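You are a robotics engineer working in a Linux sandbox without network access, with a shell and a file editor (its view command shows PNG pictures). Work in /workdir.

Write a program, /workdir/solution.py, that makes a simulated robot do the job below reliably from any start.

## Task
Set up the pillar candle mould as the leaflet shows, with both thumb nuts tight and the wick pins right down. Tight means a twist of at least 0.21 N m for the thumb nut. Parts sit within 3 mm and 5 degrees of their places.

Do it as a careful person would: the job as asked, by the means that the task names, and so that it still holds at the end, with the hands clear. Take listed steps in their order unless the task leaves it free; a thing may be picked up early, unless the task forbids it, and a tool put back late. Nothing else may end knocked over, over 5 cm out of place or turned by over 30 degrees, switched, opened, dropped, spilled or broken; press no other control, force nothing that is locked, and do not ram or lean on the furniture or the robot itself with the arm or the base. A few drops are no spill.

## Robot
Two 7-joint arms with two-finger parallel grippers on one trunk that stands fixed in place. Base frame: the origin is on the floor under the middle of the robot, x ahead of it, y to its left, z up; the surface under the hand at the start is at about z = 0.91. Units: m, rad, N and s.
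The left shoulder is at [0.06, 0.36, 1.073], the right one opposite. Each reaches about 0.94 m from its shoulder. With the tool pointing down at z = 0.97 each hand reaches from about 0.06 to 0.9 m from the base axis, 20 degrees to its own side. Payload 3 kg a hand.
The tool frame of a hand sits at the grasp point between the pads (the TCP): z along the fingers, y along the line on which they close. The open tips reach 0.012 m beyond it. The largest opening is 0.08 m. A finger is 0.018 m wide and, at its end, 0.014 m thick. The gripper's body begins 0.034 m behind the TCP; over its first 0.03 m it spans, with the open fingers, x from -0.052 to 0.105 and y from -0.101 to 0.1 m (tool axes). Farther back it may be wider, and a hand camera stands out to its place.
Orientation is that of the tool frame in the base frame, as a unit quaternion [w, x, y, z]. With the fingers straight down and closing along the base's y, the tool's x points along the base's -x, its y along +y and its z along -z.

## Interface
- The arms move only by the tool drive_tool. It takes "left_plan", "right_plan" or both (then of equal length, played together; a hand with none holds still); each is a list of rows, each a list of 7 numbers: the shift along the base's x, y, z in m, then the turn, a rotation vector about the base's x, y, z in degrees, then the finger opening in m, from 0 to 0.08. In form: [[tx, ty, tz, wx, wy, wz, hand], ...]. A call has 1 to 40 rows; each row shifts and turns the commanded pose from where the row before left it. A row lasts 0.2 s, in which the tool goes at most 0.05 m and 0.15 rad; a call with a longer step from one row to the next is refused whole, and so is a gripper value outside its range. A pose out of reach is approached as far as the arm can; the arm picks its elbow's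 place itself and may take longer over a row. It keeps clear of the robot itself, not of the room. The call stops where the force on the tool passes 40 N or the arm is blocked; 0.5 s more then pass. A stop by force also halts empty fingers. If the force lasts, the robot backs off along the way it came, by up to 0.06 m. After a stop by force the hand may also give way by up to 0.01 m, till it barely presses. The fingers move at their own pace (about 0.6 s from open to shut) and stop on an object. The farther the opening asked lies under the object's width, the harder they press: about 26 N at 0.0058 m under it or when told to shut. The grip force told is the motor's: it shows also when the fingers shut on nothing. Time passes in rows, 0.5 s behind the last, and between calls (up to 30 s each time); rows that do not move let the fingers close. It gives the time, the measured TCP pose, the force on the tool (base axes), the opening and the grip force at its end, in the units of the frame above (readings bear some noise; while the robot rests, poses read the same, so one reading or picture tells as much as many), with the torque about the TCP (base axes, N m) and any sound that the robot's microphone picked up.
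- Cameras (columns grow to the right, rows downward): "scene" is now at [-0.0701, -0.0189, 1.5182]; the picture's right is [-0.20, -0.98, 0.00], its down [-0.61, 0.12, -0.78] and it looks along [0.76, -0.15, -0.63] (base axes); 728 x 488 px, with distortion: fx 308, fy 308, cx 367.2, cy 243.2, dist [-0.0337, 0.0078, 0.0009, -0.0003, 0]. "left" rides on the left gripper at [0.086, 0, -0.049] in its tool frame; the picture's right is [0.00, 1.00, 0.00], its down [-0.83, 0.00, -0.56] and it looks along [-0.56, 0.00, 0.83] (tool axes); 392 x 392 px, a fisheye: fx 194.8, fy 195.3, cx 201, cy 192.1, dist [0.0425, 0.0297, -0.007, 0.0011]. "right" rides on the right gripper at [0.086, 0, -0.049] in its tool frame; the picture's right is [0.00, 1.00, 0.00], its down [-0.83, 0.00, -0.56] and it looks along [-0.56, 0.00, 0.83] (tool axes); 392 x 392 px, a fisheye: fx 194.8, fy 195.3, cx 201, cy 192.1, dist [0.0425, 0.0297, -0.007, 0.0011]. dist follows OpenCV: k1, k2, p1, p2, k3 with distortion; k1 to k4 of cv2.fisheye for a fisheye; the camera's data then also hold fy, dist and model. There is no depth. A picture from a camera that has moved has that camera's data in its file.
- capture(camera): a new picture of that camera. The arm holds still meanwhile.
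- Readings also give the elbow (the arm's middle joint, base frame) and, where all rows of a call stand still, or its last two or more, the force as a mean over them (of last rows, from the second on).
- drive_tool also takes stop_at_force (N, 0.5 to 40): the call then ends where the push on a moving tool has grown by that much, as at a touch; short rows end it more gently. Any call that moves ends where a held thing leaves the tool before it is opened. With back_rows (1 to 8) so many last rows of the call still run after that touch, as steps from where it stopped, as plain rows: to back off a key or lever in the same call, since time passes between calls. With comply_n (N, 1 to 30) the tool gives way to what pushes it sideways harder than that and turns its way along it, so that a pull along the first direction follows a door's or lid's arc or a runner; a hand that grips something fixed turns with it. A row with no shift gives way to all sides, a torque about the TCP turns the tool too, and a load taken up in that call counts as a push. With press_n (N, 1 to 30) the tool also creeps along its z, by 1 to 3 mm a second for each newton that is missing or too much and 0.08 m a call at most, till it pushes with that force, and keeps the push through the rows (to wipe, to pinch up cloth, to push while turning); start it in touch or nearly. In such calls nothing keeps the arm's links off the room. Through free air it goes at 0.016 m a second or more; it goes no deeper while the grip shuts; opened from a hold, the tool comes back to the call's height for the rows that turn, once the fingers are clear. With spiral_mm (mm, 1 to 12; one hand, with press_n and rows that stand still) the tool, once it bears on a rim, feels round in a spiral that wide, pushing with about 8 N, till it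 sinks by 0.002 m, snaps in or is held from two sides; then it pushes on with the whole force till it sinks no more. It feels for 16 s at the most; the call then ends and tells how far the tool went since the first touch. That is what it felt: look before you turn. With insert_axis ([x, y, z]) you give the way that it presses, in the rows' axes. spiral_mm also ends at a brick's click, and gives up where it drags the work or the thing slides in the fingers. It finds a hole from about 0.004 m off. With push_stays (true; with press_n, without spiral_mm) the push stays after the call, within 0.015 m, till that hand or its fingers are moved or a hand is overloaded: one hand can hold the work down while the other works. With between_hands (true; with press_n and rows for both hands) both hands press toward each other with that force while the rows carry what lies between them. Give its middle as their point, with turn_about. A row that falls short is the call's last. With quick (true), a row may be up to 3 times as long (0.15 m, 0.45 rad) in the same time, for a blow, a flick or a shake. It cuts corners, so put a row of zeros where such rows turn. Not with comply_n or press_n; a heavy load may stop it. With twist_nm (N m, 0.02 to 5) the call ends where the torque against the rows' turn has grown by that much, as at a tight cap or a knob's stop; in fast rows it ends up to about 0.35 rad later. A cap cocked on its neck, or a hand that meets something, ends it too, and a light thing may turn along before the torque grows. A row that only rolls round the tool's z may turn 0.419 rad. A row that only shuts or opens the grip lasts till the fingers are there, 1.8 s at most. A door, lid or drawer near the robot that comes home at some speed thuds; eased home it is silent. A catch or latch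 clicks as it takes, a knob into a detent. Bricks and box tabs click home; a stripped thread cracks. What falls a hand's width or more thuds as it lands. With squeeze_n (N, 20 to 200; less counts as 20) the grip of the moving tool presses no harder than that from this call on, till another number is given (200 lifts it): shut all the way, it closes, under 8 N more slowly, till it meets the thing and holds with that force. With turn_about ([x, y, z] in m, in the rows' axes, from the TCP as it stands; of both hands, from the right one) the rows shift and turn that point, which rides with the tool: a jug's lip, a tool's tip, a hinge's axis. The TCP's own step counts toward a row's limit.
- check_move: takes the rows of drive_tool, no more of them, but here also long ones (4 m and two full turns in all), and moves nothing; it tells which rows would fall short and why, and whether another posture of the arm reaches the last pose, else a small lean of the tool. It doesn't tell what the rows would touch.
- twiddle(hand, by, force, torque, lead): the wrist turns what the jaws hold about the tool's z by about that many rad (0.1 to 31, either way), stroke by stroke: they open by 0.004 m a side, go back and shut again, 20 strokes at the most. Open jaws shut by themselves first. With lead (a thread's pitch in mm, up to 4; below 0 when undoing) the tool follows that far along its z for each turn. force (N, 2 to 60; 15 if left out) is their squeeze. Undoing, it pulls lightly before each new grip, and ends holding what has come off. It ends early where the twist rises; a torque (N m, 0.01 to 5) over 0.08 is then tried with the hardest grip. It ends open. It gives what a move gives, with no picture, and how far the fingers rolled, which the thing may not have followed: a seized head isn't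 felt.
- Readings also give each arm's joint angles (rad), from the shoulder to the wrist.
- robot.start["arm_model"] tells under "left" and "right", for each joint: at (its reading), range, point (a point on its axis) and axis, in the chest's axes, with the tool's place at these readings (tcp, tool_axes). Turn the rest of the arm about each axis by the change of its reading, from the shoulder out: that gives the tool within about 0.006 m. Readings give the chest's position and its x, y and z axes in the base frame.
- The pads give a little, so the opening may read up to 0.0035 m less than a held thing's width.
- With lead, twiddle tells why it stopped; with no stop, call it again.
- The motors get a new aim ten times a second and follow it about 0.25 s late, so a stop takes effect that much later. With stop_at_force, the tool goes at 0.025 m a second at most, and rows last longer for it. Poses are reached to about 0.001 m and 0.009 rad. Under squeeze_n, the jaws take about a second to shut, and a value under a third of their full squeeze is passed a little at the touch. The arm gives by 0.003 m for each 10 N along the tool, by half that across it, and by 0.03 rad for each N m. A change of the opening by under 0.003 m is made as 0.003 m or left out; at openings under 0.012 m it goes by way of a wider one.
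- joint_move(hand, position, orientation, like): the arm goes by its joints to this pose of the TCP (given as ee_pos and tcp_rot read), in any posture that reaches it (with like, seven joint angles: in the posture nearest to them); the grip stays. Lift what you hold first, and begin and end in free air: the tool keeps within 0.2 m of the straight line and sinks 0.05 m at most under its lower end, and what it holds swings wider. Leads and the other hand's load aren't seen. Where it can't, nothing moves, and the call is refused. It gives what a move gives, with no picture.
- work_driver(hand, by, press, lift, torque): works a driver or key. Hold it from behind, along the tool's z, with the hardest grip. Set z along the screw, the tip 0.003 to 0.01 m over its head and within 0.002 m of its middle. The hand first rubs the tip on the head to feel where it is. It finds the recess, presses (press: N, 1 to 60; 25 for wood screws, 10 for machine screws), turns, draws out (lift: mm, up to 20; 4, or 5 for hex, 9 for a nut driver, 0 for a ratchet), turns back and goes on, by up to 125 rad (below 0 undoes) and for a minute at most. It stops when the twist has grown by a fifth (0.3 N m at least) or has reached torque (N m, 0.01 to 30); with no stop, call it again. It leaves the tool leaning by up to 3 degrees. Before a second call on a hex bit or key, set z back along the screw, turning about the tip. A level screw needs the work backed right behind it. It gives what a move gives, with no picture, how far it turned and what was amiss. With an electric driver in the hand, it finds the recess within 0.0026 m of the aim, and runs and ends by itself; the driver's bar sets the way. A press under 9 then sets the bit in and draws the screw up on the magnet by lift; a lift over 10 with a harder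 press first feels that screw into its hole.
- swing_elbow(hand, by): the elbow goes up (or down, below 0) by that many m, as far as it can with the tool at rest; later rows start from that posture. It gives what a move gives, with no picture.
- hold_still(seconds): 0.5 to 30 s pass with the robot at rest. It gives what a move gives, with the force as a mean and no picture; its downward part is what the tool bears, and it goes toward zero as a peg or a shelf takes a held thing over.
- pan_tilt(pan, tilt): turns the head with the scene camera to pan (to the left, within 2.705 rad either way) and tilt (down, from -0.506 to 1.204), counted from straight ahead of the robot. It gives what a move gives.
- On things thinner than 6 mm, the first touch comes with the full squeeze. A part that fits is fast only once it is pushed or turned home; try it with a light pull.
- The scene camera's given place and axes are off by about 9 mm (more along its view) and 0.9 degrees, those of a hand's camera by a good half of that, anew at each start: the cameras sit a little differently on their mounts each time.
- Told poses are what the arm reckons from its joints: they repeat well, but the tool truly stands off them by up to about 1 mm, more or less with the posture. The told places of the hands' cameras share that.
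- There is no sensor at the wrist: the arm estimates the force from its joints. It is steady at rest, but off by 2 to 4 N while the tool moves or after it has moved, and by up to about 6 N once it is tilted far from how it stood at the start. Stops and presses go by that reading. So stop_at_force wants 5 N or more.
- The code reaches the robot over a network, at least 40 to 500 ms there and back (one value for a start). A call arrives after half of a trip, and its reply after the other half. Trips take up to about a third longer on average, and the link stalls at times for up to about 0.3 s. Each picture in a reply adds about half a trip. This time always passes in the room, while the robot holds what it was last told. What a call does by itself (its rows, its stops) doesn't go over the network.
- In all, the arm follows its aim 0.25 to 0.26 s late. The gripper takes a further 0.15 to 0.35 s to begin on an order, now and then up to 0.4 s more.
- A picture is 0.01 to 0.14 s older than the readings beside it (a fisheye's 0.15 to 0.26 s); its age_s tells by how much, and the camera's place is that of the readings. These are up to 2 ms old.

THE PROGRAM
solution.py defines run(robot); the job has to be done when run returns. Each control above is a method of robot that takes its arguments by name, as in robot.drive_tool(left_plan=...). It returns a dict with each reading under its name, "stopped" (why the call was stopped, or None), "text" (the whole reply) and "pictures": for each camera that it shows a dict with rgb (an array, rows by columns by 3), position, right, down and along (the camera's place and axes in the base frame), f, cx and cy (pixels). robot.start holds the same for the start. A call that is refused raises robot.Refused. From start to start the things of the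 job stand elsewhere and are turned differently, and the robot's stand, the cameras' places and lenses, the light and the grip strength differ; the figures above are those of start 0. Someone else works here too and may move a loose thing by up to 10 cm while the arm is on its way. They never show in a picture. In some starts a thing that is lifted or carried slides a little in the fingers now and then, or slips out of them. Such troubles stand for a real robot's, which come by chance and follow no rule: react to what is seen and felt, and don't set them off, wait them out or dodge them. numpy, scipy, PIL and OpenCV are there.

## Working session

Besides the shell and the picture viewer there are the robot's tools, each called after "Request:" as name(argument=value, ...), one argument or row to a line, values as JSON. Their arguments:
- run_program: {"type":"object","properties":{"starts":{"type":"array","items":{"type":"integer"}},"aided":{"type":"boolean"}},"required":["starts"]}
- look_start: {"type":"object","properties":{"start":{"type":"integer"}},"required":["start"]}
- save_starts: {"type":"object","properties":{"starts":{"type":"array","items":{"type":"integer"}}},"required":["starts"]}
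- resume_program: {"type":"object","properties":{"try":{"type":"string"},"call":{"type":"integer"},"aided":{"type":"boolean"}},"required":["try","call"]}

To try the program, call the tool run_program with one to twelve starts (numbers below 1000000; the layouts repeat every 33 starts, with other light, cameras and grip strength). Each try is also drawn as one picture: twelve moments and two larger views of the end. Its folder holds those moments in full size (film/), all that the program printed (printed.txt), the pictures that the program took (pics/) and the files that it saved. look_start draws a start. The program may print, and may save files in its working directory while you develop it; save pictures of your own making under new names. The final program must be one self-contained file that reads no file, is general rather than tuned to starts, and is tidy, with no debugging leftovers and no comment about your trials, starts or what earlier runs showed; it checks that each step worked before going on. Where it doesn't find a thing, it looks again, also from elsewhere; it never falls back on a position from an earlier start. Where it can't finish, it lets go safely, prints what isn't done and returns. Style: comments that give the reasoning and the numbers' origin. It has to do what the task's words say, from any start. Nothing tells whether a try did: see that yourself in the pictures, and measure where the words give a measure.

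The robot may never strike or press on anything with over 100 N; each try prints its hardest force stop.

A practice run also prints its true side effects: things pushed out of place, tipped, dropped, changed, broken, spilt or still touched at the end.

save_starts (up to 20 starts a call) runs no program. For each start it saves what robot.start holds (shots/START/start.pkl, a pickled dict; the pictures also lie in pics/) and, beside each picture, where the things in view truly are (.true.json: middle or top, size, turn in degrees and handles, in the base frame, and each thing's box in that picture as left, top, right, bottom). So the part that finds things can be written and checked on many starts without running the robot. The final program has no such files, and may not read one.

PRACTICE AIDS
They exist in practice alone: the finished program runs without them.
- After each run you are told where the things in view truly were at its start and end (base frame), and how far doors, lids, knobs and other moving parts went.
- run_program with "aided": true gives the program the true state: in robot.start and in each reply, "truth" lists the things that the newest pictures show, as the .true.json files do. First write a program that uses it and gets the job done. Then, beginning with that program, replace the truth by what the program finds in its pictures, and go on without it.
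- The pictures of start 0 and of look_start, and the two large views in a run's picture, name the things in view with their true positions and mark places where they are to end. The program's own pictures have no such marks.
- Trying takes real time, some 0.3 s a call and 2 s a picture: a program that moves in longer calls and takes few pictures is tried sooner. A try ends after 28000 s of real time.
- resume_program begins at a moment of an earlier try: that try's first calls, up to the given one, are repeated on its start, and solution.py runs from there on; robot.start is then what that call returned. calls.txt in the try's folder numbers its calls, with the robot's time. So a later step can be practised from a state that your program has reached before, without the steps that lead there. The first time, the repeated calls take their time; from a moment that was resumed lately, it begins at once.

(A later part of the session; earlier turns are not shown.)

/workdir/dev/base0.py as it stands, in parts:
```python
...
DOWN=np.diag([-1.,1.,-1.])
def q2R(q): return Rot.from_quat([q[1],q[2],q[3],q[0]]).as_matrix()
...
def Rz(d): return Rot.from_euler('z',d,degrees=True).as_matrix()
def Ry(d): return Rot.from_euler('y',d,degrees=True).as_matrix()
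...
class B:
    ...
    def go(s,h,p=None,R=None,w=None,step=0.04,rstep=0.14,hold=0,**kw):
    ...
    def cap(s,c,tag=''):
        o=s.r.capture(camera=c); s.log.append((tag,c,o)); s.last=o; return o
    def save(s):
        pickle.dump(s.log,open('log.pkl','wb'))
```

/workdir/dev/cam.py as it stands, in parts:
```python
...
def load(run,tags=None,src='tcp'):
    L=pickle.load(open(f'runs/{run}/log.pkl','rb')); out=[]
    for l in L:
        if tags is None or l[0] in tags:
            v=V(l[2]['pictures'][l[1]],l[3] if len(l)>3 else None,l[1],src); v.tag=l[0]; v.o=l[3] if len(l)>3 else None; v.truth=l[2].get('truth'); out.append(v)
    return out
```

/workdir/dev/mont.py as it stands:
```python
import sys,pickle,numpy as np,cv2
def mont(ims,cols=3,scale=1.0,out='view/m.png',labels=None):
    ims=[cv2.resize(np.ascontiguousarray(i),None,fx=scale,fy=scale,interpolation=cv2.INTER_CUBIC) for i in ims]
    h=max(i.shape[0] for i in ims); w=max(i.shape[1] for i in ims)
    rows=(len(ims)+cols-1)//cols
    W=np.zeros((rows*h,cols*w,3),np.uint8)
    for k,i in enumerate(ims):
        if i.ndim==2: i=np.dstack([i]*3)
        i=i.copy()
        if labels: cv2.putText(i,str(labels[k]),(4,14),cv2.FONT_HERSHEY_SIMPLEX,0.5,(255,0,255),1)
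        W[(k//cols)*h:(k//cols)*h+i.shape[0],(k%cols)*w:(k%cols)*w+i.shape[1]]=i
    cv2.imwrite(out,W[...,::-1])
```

```bash
cd /workdir; cat > dev/base1.py <<'E'
def fine(b,h,p,R=None,w=None,**kw):
    p=np.array(p,float); R=b.R[h] if R is None else R
    o=b.go(h,p,R,w,hold=2,**kw)
    for _ in range(2):
        e=p-np.array(o[h+'_ee_pos']); r=Rot.from_matrix(R@q2R(o[h+'_tcp_rot']).T).as_rotvec()
        if np.linalg.norm(e)<0.00035 and np.linalg.norm(r)<0.003: break
        b.p[h]=p-e; b.R[h]=Rot.from_rotvec(-r).as_matrix()@R
        o=b.go(h,p,R,hold=2)
    return o
def sync(b,h,o):
    b.p[h]=np.array(o[h+'_ee_pos']); b.R[h]=q2R(o[h+'_tcp_rot'])
def snap(b,h,tag=''):
    o=b.go(h,hold=1); c=b.cap(h,tag); b.log[-1]+=(o,); b.save(); return c
def tr(c,name):
    for t in c.get('truth',[]):
        if name in t['name']: print('   TRUTH',t['name'],t['centre'],t['yaw'],t['tilt'],t['foot_top_z'])
def steps(b,h,dz,n,fmax):
    f0=None
    for i in range(n):
        o=b.go(h,b.p[h]+[0,0,dz],hold=2)
        f=np.array(o[h+'_force']); f0=f if f0 is None else f0
        extra=[l for l in o['text'].split('\n') if not l.startswith(('left_','right_','t:','chest','head','right joints','left joints'))]
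        if extra: print(extra)
        if abs(f[2]-f0[2])>fmax: break
    return o
E
cat > dev/ex4.py <<'E'
PC=np.array([0.7071,-0.1763,0]); AX=np.array([np.cos(np.radians(-96)),np.sin(np.radians(-96)),0])
def P(s,z): return PC+s*AX+[0,0,z]
def ori(yaw,lean=0): return Rz(yaw)@Ry(lean)@DOWN
def run(robot):
    b=B(robot); h='right'
    b.go('left',[0.5,0.4,1.25])
    b.go(h,[0.5092,-0.0823,1.05],ori(59,10))
    fine(b,h,[0.5092,-0.0823,0.93]); snap(b,h,'pre')
    b.go(h,w=0.0,hold=6,squeeze_n=20); snap(b,h,'held')
    b.go(h,[0.5092,-0.0823,1.1]); tr(snap(b,h,'held'),'blue')
    fine(b,h,P(0.064,1.1)); tr(snap(b,h,'held'),'blue')
    fine(b,h,P(0.064,0.952),stop_at_force=8); tr(snap(b,h,'held'),'blue')
    steps(b,h,-0.001,16,15); tr(snap(b,h,'held'),'blue')
    b.go(h,w=0.068,hold=4); tr(snap(b,h,'held'),'blue')
    b.go(h,P(0.064,1.1)); tr(snap(b,h,'held'),'blue')
    b.go(h,[0.629,0.037,1.1],ori(84),w=0.08)
    fine(b,h,[0.629,0.037,0.982]); snap(b,h,'pre')
    b.go(h,w=0.0,hold=6,squeeze_n=20); snap(b,h,'held')
    b.go(h,[0.629,0.037,1.14]); tr(snap(b,h,'held'),'wide')
    fine(b,h,P(0.064,1.14)); tr(snap(b,h,'held'),'wide')
    fine(b,h,P(0.064,1.024),stop_at_force=8); tr(snap(b,h,'held'),'wide')
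    steps(b,h,-0.001,26,20); tr(snap(b,h,'held'),'wide')
    b.go(h,w=0.08,hold=4); tr(snap(b,h,'held'),'wide')
    b.go(h,P(0.064,1.1)); tr(snap(b,h,'held'),'wide')
E
cat dev/base0.py dev/base1.py dev/ex4.py > solution.py
```

```text
(no output)
```

Request:
run_program(
  starts=[0],
  aided=true,
)

```text
start 0: the program ran to its end; ended at 140 s after 102 calls; force stops 0; side effects: none; picture: runs/006_start0/film.png
truly, at the start (base frame, m): mould plate middle [0.707, -0.177, 0.978], turned -96.0 degrees; red silicone cone middle [0.725, 0.17, 0.922], turned 115.0 degrees; narrow mould tube middle [0.634, 0.141, 0.95], turned 48.0 degrees; yellow silicone cone middle [0.754, 0.007, 0.922], turned 139.0 degrees; medium mould tube middle [0.842, 0.121, 0.95], turned 163.0 degrees; blue silicone cone middle [0.509, -0.082, 0.922], turned -25.0 degrees; wide mould tube middle [0.629, 0.037, 0.95], turned 69.0 degrees; clamp bar middle [0.499, -0.267, 0.916], turned -90.0 degrees; wick pin middle [0.715, -0.397, 0.977], turned 14.0 degrees; wick pin middle [0.727, -0.445, 0.977], turned 14.0 degrees; wick pin middle [0.737, -0.486, 0.977], turned 14.0 degrees; thumb nut middle [0.605, -0.255, 0.917], turned 113.0 degrees; thumb nut middle [0.578, -0.441, 0.917], turned 129.0 degrees; pin holder middle [0.726, -0.443, 0.932], turned -76.0 degrees
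truly, at the end (base frame, m): mould plate middle [0.707, -0.177, 0.978], turned -96.0 degrees; red silicone cone middle [0.725, 0.17, 0.922], turned 115.0 degrees; narrow mould tube middle [0.634, 0.141, 0.95], turned 48.0 degrees; yellow silicone cone middle [0.754, 0.007, 0.922], turned 139.0 degrees; medium mould tube middle [0.842, 0.121, 0.95], turned 163.0 degrees; blue silicone cone middle [0.7, -0.24, 0.934], turned -25.0 degrees; wide mould tube middle [0.593, 0.11, 0.95], turned 69.0 degrees; clamp bar middle [0.499, -0.267, 0.916], turned -90.0 degrees; wick pin middle [0.715, -0.397, 0.977], turned 14.0 degrees; wick pin middle [0.727, -0.445, 0.977], turned 14.0 degrees; wick pin middle [0.737, -0.486, 0.977], turned 14.0 degrees; thumb nut middle [0.605, -0.255, 0.917], turned 113.0 degrees; thumb nut middle [0.578, -0.441, 0.917], turned 129.0 degrees; pin holder middle [0.726, -0.443, 0.932], turned -76.0 degrees; leaflet middle [0.952, -0.203, 1.043], turned -96.0 degrees
truly, parts that move: sink unit cupboard door turns from 0 (shut) to 94 (open) degrees: 0 at the start, 0 to 0 on the way, 0 at the end
0.6999, -0.2399, 1.0078] [-0.003, -0.668, 0.744, -0.002] F [0.8, -1.3, 1.5] w 0.0 20.3 stop None t 118.6 []
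right go [ 0.7004 -0.2399  1.007 ] -> [0.7, -0.2395, 1.0068] [-0.003, -0.668, 0.744, -0.002] F [0.4, -1.3, 1.9] w 0.0 20.5 stop None t 119.9 []
right go [ 0.7004 -0.2399  1.006 ] -> [0.7002, -0.2396, 1.0058] [-0.003, -0.668, 0.744, -0.002] F [-0.1, -0.3, 1.0] w 0.0 20.8 stop None t 121.2 []
right go [ 0.7004 -0.2399  1.005 ] -> [0.7001, -0.2397, 1.0048] [-0.003, -0.668, 0.744, -0.002] F [-0.6, -0.9, 2.2] w 0.0 20.4 stop None t 122.5 []
right go [ 0.7004 -0.2399  1.004 ] -> [0.7001, -0.2396, 1.0038] [-0.003, -0.668, 0.744, -0.002] F [0.0, -0.1, 2.6] w 0.0 20.7 stop None t 123.8 []
right go [ 0.7004 -0.2399  1.003 ] -> [0.6999, -0.2406, 1.0028] [-0.003, -0.668, 0.744, -0.002] F [-0.3, -1.8, 1.1] w 0.0 20.6 stop None t 125.2 []
right go [ 0.7004 -0.2399  1.002 ] -> [0.7, -0.2406, 1.0018] [-0.003, -0.668, 0.744, -0.002] F [-0.2, -0.8, 1.8] w 0.0 20.1 stop None t 126.5 []
right go [ 0.7004 -0.2399  1.001 ] -> [0.6999, -0.2406, 1.0007] [-0.003, -0.668, 0.744, -0.002] F [0.1, -0.3, 2.4] w 0.0 20.6 stop None t 127.8 []
right go [ 0.7004 -0.2399  1.    ] -> [0.6999, -0.2404, 0.9998] [-0.003, -0.668, 0.744, -0.002] F [-0.4, -0.5, 2.0] w 0.0 20.1 stop None t 129.1 []
right go [ 0.7004 -0.2399  0.999 ] -> [0.6999, -0.2405, 0.9987] [-0.003, -0.668, 0.744, -0.002] F [-0.8, -0.8, 1.7] w 0.0 20.3 stop None t 130.4 []
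right go [ 0.7004 -0.2399  0.998 ] -> [0.7, -0.2406, 0.9977] [-0.003, -0.668, 0.744, -0.002] F [-0.7, 0.0, 1.3] w 0.0 20.4 stop None t 131.7 []
right go [ 0.7004 -0.2399  0.998 ] -> [0.7, -0.2406, 0.9978] [-0.003, -0.668, 0.744, -0.002] F [-0.7, -0.2, 1.4] w 0.0 20.4 stop None t 132.8 []
   TRUTH wide mould tube [0.593, 0.11, 0.95] 69.0 0 [0.91, 0.99]
right go [ 0.7004 -0.2399  0.998 ] -> [0.7, -0.2406, 0.9978] [-0.003, -0.668, 0.744, -0.002] F [-0.5, -0.4, 1.4] w 0.08 0.0 stop None t 135.4 []
right go [ 0.7004 -0.2399  0.998 ] -> [0.7, -0.2406, 0.9978] [-0.003, -0.668, 0.744, -0.002] F [-0.6, -0.1, 1.3] w 0.08 0.0 stop None t 136.6 []
   TRUTH wide mould tube [0.593, 0.11, 0.95] 69.0 0 [0.91, 0.99]
right go [ 0.7004 -0.2399  1.1   ] -> [0.6999, -0.2406, 1.1002] [-0.003, -0.668, 0.744, -0.002] F [0.0, -1.0, 0.6] w 0.08 0.1 stop None t 138.2 []
right go [ 0.7004 -0.2399  1.1   ] -> [0.6999, -0.2407, 1.0997] [-0.003, -0.668, 0.744, -0.002] F [-0.4, -0.3, 1.0] w 0.08 0.1 stop None t 139.3 []
   TRUTH wide mould tube [0.593, 0.11, 0.95] 69.0 0 [0.91, 0.99]
```

```bash
cd /workdir; R=$(ls -d runs/* | tail -1); cut -c1-200 $R/printed.txt; python3 -c "
import sys; sys.path.insert(0,'dev')
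from mont import *
L=pickle.load(open('$R/log.pkl','rb'))
ims=[l[2]['pictures'][l[1]]['rgb'] for l in L]
mont(ims,4,1.1,'view/a.png')"
```

```text
left go [0.5  0.4  1.25] -> [0.4999, 0.4003, 1.2494] [0.0, 0.001, 1.0, -0.001] F [2.3, 0.0, 0.5] w 0.08 0.2 stop None t 2.2 []
right go [ 0.5092 -0.0823  1.05  ] -> [0.5093, -0.0816, 1.0494] [-0.076, -0.491, 0.867, -0.045] F [-0.3, -1.4, 0.9] w 0.08 0.0 stop None t 5.4 []
right go [ 0.5092 -0.0823  0.93  ] -> [0.5094, -0.0815, 0.9301] [-0.075, -0.49, 0.868, -0.043] F [-0.5, -1.3, 1.2] w 0.08 0.0 stop None t 7.1 []
right go [ 0.5092 -0.0823  0.93  ] -> [0.5091, -0.0826, 0.93] [-0.075, -0.49, 0.868, -0.043] F [0.5, -1.3, 1.3] w 0.08 0.0 stop None t 8.4 []
right go [ 0.5092 -0.0823  0.93  ] -> [0.5091, -0.0826, 0.93] [-0.075, -0.49, 0.868, -0.043] F [0.4, -1.3, 1.4] w 0.08 0.1 stop None t 9.4 []
right go [ 0.5092 -0.0823  0.93  ] -> [0.5093, -0.0827, 0.9298] [-0.075, -0.49, 0.868, -0.042] F [1.0, -1.0, 1.8] w 0.0571 18.1 stop None t 12.9 []
right go [ 0.5092 -0.0823  0.93  ] -> [0.5093, -0.0827, 0.9298] [-0.075, -0.49, 0.868, -0.042] F [1.2, -1.4, 1.9] w 0.0571 18.1 stop None t 14.0 []
right go [ 0.5092 -0.0823  1.1   ] -> [0.5095, -0.0837, 1.1001] [-0.075, -0.49, 0.868, -0.042] F [-0.6, -1.1, -0.2] w 0.0571 18.1 stop None t 16.0 []
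right go [ 0.5092 -0.0823  1.1   ] -> [0.5095, -0.0836, 1.0996] [-0.075, -0.49, 0.867, -0.042] F [-0.8, -1.5, -0.1] w 0.0571 18.0 stop None t 17.1 []
   TRUTH blue silicone cone [0.51, -0.083, 1.092] -25.0 0 [1.08, 1.104]
right go [ 0.7004 -0.2399  1.1   ] -> [0.7007, -0.2407, 1.0995] [-0.075, -0.491, 0.867, -0.043] F [-0.5, -0.4, -1.1] w 0.0571 18.2 stop None t 19.9 []
right go [ 0.7004 -0.2399  1.1   ] -> [0.7009, -0.2397, 1.1003] [-0.075, -0.49, 0.867, -0.042] F [-0.4, -1.1, -0.9] w 0.0571 18.5 stop None t 21.1 []
right go [ 0.7004 -0.2399  1.1   ] -> [0.6994, -0.24, 1.0994] [-0.079, -0.49, 0.867, -0.043] F [0.5, -1.2, -0.3] w 0.0571 17.9 stop None t 22.4 []
right go [ 0.7004 -0.2399  1.1   ] -> [0.6994, -0.2402, 1.0993] [-0.079, -0.49, 0.867, -0.043] F [0.4, -1.2, -0.4] w 0.0571 17.9 stop None t 23.5 []
   TRUTH blue silicone cone [0.7, -0.24, 1.091] -25.0 0 [1.079, 1.104]
right go [ 0.7004 -0.2399  0.952 ] -> [0.6998, -0.2397, 0.9515] [-0.079, -0.49, 0.867, -0.043] F [0.0, -1.0, 1.8] w 0.0571 18.4 stop None t 30.9 []
right go [ 0.7004 -0.2399  0.952 ] -> [0.7008, -0.2397, 0.9526] [-0.079, -0.49, 0.867, -0.043] F [0.2, -2.0, 0.2] w 0.0571 17.8 stop None t 32.1 []
right go [ 0.7004 -0.2399  0.952 ] -> [0.7005, -0.2401, 0.9518] [-0.073, -0.49, 0.868, -0.043] F [0.2, -1.6, 0.8] w 0.0571 18.0 stop None t 33.4 []
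right go [ 0.7004 -0.2399  0.952 ] -> [0.7005, -0.2401, 0.9518] [-0.073, -0.49, 0.868, -0.043] F [0.1, -1.6, 0.9] w 0.0571 18.2 stop None t 34.6 []
   TRUTH blue silicone cone [0.701, -0.24, 0.944] -25.0 0 [0.932, 0.956]
right go [ 0.7004 -0.2399  0.951 ] -> [0.7005, -0.2401, 0.9506] [-0.073, -0.49, 0.868, -0.043] F [-0.4, -2.0, 0.7] w 0.0571 17.6 stop None t 36.2 []
right go [ 0.7004 -0.2399  0.95  ] -> [0.7005, -0.2401, 0.9496] [-0.073, -0.49, 0.868, -0.043] F [-0.2, -0.6, 1.2] w 0.0571 17.7 stop None t 37.5 []
right go [ 0.7004 -0.2399  0.949 ] -> [0.7005, -0.2399, 0.9483] [-0.073, -0.49, 0.868, -0.043] F [-1.1, -0.9, 0.9] w 0.057 17.7 stop None t 38.7 []
right go [ 0.7004 -0.2399  0.948 ] -> [0.7005, -0.2399, 0.9484] [-0.073, -0.49, 0.868, -0.043] F [-1.0, -0.9, 0.8] w 0.057 18.0 stop None t 40.0 []
right go [ 0.7004 -0.2399  0.947 ] -> [0.7007, -0.24, 0.947] [-0.073, -0.49, 0.868, -0.043] F [-1.2, -0.6, 0.8] w 0.057 17.9 stop None t 41.3 []
right go [ 0.7004 -0.2399  0.946 ] -> [0.7007, -0.2402, 0.9461] [-0.073, -0.49, 0.868, -0.043] F [-0.9, -0.7, 2.1] w 0.057 18.3 stop None t 42.6 []
right go [ 0.7004 -0.2399  0.945 ] -> [0.7004, -0.2402, 0.945] [-0.073, -0.49, 0.868, -0.043] F [-0.2, -1.3, 1.7] w 0.057 18.0 stop None t 43.9 []
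right go [ 0.7004 -0.2399  0.944 ] -> [0.7004, -0.2403, 0.9436] [-0.073, -0.49, 0.868, -0.043] F [-0.8, -1.5, 1.3] w 0.057 17.8 stop None t 45.2 []
right go [ 0.7004 -0.2399  0.943 ] -> [0.7003, -0.2403, 0.9424] [-0.073, -0.49, 0.868, -0.043] F [0.0, -0.7, 0.2] w 0.057 18.5 stop None t 46.6 []
right go [ 0.7004 -0.2399  0.942 ] -> [0.7006, -0.2401, 0.9418] [-0.073, -0.49, 0.868, -0.042] F [0.7, -1.2, 1.8] w 0.057 17.9 stop None t 47.9 []
right go [ 0.7004 -0.2399  0.941 ] -> [0.7006, -0.2401, 0.9418] [-0.073, -0.491, 0.867, -0.042] F [0.3, -1.3, 3.7] w 0.057 17.9 stop None t 49.1 []
right go [ 0.7004 -0.2399  0.94  ] -> [0.7006, -0.2401, 0.9417] [-0.074, -0.491, 0.867, -0.042] F [0.2, -1.6, 5.4] w 0.057 17.9 stop None t 50.5 []
right go [ 0.7004 -0.2399  0.939 ] -> [0.7007, -0.24, 0.9417] [-0.073, -0.491, 0.867, -0.042] F [-0.4, -1.6, 7.1] w 0.057 18.3 stop None t 51.8 []
right go [ 0.7004 -0.2399  0.938 ] -> [0.7007, -0.2399, 0.9417] [-0.072, -0.49, 0.868, -0.042] F [1.2, -2.3, 10.1] w 0.057 17.4 stop None t 53.1 []
right go [ 0.7004 -0.2399  0.937 ] -> [0.7008, -0.2399, 0.9417] [-0.072, -0.491, 0.867, -0.042] F [-1.6, -2.1, 11.2] w 0.057 18.0 stop None t 54.4 []
right go [ 0.7004 -0.2399  0.936 ] -> [0.7008, -0.2399, 0.9417] [-0.072, -0.49, 0.868, -0.041] F [1.5, -0.8, 12.1] w 0.057 17.8 stop None t 55.7 []
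right go [ 0.7004 -0.2399  0.936 ] -> [0.7007, -0.2399, 0.9417] [-0.072, -0.491, 0.867, -0.041] F [1.1, -0.9, 11.9] w 0.057 17.9 stop None t 56.8 []
   TRUTH blue silicone cone [0.701, -0.24, 0.934] -24.0 0 [0.922, 0.946]
right go [ 0.7004 -0.2399  0.936 ] -> [0.7007, -0.2398, 0.9418] [-0.073, -0.49, 0.868, -0.042] F [-0.7, -1.5, 1.6] w 0.068 0.0 stop None t 60.0 []
right go [ 0.7004 -0.2399  0.936 ] -> [0.7007, -0.2398, 0.9418] [-0.073, -0.49, 0.868, -0.042] F [-0.8, -1.4, 1.6] w 0.068 0.0 stop None t 61.1 []
   TRUTH blue silicone cone [0.7, -0.24, 0.934] -25.0 0 [0.922, 0.946]
right go [ 0.7004 -0.2399  1.1   ] -> [0.7001, -0.24, 1.0997] [-0.072, -0.491, 0.867, -0.042] F [0.9, -1.9, 0.4] w 0.068 0.0 stop None t 63.2 []
right go [ 0.7004 -0.2399  1.1   ] -> [0.7001, -0.24, 1.0993] [-0.073, -0.49, 0.868, -0.042] F [0.6, -1.8, 0.8] w 0.068 0.0 stop None t 64.3 []
   TRUTH blue silicone cone [0.7, -0.24, 0.934] -25.0 0 [0.922, 0.946]
right go [0.629 0.037 1.1  ] -> [0.6292, 0.0368, 1.0998] [0.002, -0.67, 0.742, -0.001] F [-0.1, -1.4, 2.0] w 0.08 0.0 stop None t 66.9 []
right go [0.629 0.037 0.982] -> [0.629, 0.0365, 0.982] [0.003, -0.67, 0.742, -0.001] F [-0.7, -0.1, 1.1] w 0.08 0.0 stop None t 68.6 []
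right go [0.629 0.037 0.982] -> [0.6289, 0.0365, 0.9821] [0.003, -0.67, 0.742, -0.001] F [-0.7, -0.3, 1.3] w 0.08 0.1 stop None t 69.9 []
right go [0.629 0.037 0.982] -> [0.6292, 0.0374, 0.9819] [0.001, -0.667, 0.745, 0.003] F [-1.1, 0.1, 0.6] w 0.08 0.1 stop None t 71.2 []
right go [0.629 0.037 0.982] -> [0.6292, 0.0374, 0.982] [0.001, -0.667, 0.745, 0.003] F [-1.1, 0.1, 0.6] w 0.08 0.0 stop None t 72.3 []
right go [0.629 0.037 0.982] -> [0.6292, 0.0375, 0.9817] [-0.004, -0.667, 0.745, 0.0] F [-0.6, -1.1, 1.6] w 0.0 19.8 stop None t 77.0 []
right go [0.629 0.037 0.982] -> [0.6292, 0.0375, 0.9817] [-0.004, -0.667, 0.745, 0.0] F [-0.6, -0.9, 1.7] w 0.0 20.3 stop None t 78.1 []
right go [0.629 0.037 1.14 ] -> [0.6289, 0.0376, 1.1399] [-0.003, -0.667, 0.745, 0.001] F [-0.5, -1.0, 0.8] w 0.0 20.5 stop None t 79.9 []
right go [0.629 0.037 1.14 ] -> [0.6288, 0.0375, 1.1396] [-0.004, -0.667, 0.745, 0.0] F [-0.7, -2.0, 1.6] w 0.0 20.3 stop None t 81.0 []
   TRUTH wide mould tube [0.593, 0.11, 0.95] 69.0 0 [0.91, 0.99]
right go [ 0.7004 -0.2399  1.14  ] -> [0.7, -0.2393, 1.1393] [-0.003, -0.668, 0.744, 0.001] F [-0.1, -0.8, 0.2] w 0.0 20.5 stop None t 84.0 []
right go [ 0.7004 -0.2399  1.14  ] -> [0.7006, -0.2399, 1.14] [0.001, -0.668, 0.744, 0.001] F [0.3, 0.6, 0.9] w 0.0 20.3 stop None t 85.3 []
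right go [ 0.7004 -0.2399  1.14  ] -> [0.7005, -0.2399, 1.1401] [0.001, -0.668, 0.744, 0.001] F [0.1, 0.1, 0.8] w 0.0 20.2 stop None t 86.6 []
right go [ 0.7004 -0.2399  1.14  ] -> [0.7005, -0.2399, 1.1401] [0.001, -0.668, 0.744, 0.001] F [0.2, 0.4, 1.0] w 0.0 20.1 stop None t 87.7 []
   TRUTH wide mould tube [0.593, 0.11, 0.95] 69.0 0 [0.91, 0.99]
right go [ 0.7004 -0.2399  1.024 ] -> [0.7004, -0.2397, 1.0243] [0.001, -0.672, 0.741, 0.0] F [-0.8, -1.4, 1.5] w 0.0 20.5 stop None t 93.8 []
right go [ 0.7004 -0.2399  1.024 ] -> [0.7005, -0.2397, 1.0244] [0.001, -0.668, 0.744, 0.001] F [-0.2, -0.3, 2.1] w 0.0 20.4 stop None t 95.1 []
right go [ 0.7004 -0.2399  1.024 ] -> [0.7006, -0.2396, 1.0232] [-0.003, -0.668, 0.744, -0.002] F [-1.1, 0.3, 2.4] w 0.0 20.6 stop None t 96.4 []
right go [ 0.7004 -0.2399  1.024 ] -> [0.7006, -0.2396, 1.0233] [-0.003, -0.668, 0.744, -0.002] F [-1.5, 0.1, 2.5] w 0.0 20.6 stop None t 97.5 []
   TRUTH wide mould tube [0.593, 0.11, 0.95] 69.0 0 [0.91, 0.99]
right go [ 0.7004 -0.2399  1.023 ] -> [0.7003, -0.2397, 1.0228] [-0.003, -0.668, 0.744, -0.002] F [-0.6, -0.7, 1.2] w 0.0 20.3 stop None t 99.1 []
right go [ 0.7004 -0.2399  1.022 ] -> [0.7001, -0.24, 1.0217] [-0.003, -0.668, 0.744, -0.002] F [-0.9, -1.5, 1.7] w 0.0 20.1 stop None t 100.4 []
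right go [ 0.7004 -0.2399  1.021 ] -> [0.7002, -0.2398, 1.021] [-0.003, -0.668, 0.744, -0.002] F [-0.9, -1.0, 2.4] w 0.0 20.0 stop None t 101.7 []
right go [ 0.7004 -0.2399  1.02  ] -> [0.7002, -0.2398, 1.0199] [-0.003, -0.668, 0.744, -0.002] F [-1.7, -1.0, 2.5] w 0.0 20.4 stop None t 103.0 []
right go [ 0.7004 -0.2399  1.019 ] -> [0.7002, -0.2401, 1.0188] [-0.003, -0.668, 0.744, -0.002] F [-1.0, -1.1, 2.3] w 0.0 20.0 stop None t 104.3 []
right go [ 0.7004 -0.2399  1.018 ] -> [0.7001, -0.2398, 1.0179] [-0.003, -0.668, 0.744, -0.002] F [-1.9, -0.2, 1.4] w 0.0 19.8 stop None t 105.6 []
right go [ 0.7004 -0.2399  1.017 ] -> [0.7003, -0.2398, 1.0169] [-0.003, -0.668, 0.744, -0.002] F [-0.9, -0.3, 2.3] w 0.0 20.3 stop None t 106.9 []
right go [ 0.7004 -0.2399  1.016 ] -> [0.7002, -0.2398, 1.0157] [-0.003, -0.668, 0.744, -0.002] F [-1.2, 0.3, 1.3] w 0.0 20.5 stop None t 108.2 []
right go [ 0.7004 -0.2399  1.015 ] -> [0.7, -0.2398, 1.0148] [-0.003, -0.668, 0.744, -0.002] F [-0.6, -0.3, 1.2] w 0.0 20.5 stop None t 109.5 []
right go [ 0.7004 -0.2399  1.014 ] -> [0.7001, -0.2399, 1.0137] [-0.003, -0.668, 0.744, -0.002] F [-0.1, -1.0, 1.9] w 0.0 19.8 stop None t 110.8 []
right go [ 0.7004 -0.2399  1.013 ] -> [0.7003, -0.2398, 1.0128] [-0.003, -0.668, 0.744, -0.002] F [-1.3, -1.2, 2.0] w 0.0 20.3 stop None t 112.1 []
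right go [ 0.7004 -0.2399  1.012 ] -> [0.7002, -0.2397, 1.0118] [-0.003, -0.668, 0.744, -0.002] F [-0.4, -1.2, 2.1] w 0.0 20.5 stop None t 113.4 []
right go [ 0.7004 -0.2399  1.011 ] -> [0.7, -0.2399, 1.0107] [-0.003, -0.668, 0.744, -0.002] F [-0.4, -1.0, 2.0] w 0.0 20.6 stop None t 114.7 []
right go [ 0.7004 -0.2399  1.01  ] -> [0.7001, -0.2398, 1.0098] [-0.003, -0.668, 0.744, -0.002] F [-0.9, -0.3, 2.2] w 0.0 20.6 stop None t 116.0 []
right go [ 0.7004 -0.2399  1.009 ] -> [0.7002, -0.2397, 1.0086] [-0.003, -0.668, 0.744, -0.002] F [-0.1, -0.3, 2.5] w 0.0 20.1 stop None t 117.3 []
right go [ 0.7004 -0.2399  1.008 ] -> [0.6999, -0.2399, 1.0078] [-0.003, -0.668, 0.744, -0.002] F [0.8, -1.3, 1.5] w 0.0 20.3 stop None t 118.6 []
right go [ 0.7004 -0.2399  1.007 ] -> [0.7, -0.2395, 1.0068] [-0.003, -0.668, 0.744, -0.002] F [0.4, -1.3, 1.9] w 0.0 20.5 stop None t 119.9 []
right go [ 0.7004 -0.2399  1.006 ] -> [0.7002, -0.2396, 1.0058] [-0.003, -0.668, 0.744, -0.002] F [-0.1, -0.3, 1.0] w 0.0 20.8 stop None t 121.2 []
right go [ 0.7004 -0.2399  1.005 ] -> [0.7001, -0.2397, 1.0048] [-0.003, -0.668, 0.744, -0.002] F [-0.6, -0.9, 2.2] w 0.0 20.4 stop None t 122.5 []
right go [ 0.7004 -0.2399  1.004 ] -> [0.7001, -0.2396, 1.0038] [-0.003, -0.668, 0.744, -0.002] F [0.0, -0.1, 2.6] w 0.0 20.7 stop None t 123.8 []
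right go [ 0.7004 -0.2399  1.003 ] -> [0.6999, -0.2406, 1.0028] [-0.003, -0.668, 0.744, -0.002] F [-0.3, -1.8, 1.1] w 0.0 20.6 stop None t 125.2 []
right go [ 0.7004 -0.2399  1.002 ] -> [0.7, -0.2406, 1.0018] [-0.003, -0.668, 0.744, -0.002] F [-0.2, -0.8, 1.8] w 0.0 20.1 stop None t 126.5 []
right go [ 0.7004 -0.2399  1.001 ] -> [0.6999, -0.2406, 1.0007] [-0.003, -0.668, 0.744, -0.002] F [0.1, -0.3, 2.4] w 0.0 20.6 stop None t 127.8 []
right go [ 0.7004 -0.2399  1.    ] -> [0.6999, -0.2404, 0.9998] [-0.003, -0.668, 0.744, -0.002] F [-0.4, -0.5, 2.0] w 0.0 20.1 stop None t 129.1 []
right go [ 0.7004 -0.2399  0.999 ] -> [0.6999, -0.2405, 0.9987] [-0.003, -0.668, 0.744, -0.002] F [-0.8, -0.8, 1.7] w 0.0 20.3 stop None t 130.4 []
right go [ 0.7004 -0.2399  0.998 ] -> [0.7, -0.2406, 0.9977] [-0.003, -0.668, 0.744, -0.002] F [-0.7, 0.0, 1.3] w 0.0 20.4 stop None t 131.7 []
right go [ 0.7004 -0.2399  0.998 ] -> [0.7, -0.2406, 0.9978] [-0.003, -0.668, 0.744, -0.002] F [-0.7, -0.2, 1.4] w 0.0 20.4 stop None t 132.8 []
   TRUTH wide mould tube [0.593, 0.11, 0.95] 69.0 0 [0.91, 0.99]
right go [ 0.7004 -0.2399  0.998 ] -> [0.7, -0.2406, 0.9978] [-0.003, -0.668, 0.744, -0.002] F [-0.5, -0.4, 1.4] w 0.08 0.0 stop None t 135.4 []
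right go [ 0.7004 -0.2399  0.998 ] -> [0.7, -0.2406, 0.9978] [-0.003, -0.668, 0.744, -0.002] F [-0.6, -0.1, 1.3] w 0.08 0.0 stop None t 136.6 []
   TRUTH wide mould tube [0.593, 0.11, 0.95] 69.0 0 [0.91, 0.99]
right go [ 0.7004 -0.2399  1.1   ] -> [0.6999, -0.2406, 1.1002] [-0.003, -0.668, 0.744, -0.002] F [0.0, -1.0, 0.6] w 0.08 0.1 stop None t 138.2 []
right go [ 0.7004 -0.2399  1.1   ] -> [0.6999, -0.2407, 1.0997] [-0.003, -0.668, 0.744, -0.002] F [-0.4, -0.3, 1.0] w 0.08 0.1 stop None t 139.3 []
   TRUTH wide mould tube [0.593, 0.11, 0.95] 69.0 0 [0.91, 0.99]
```

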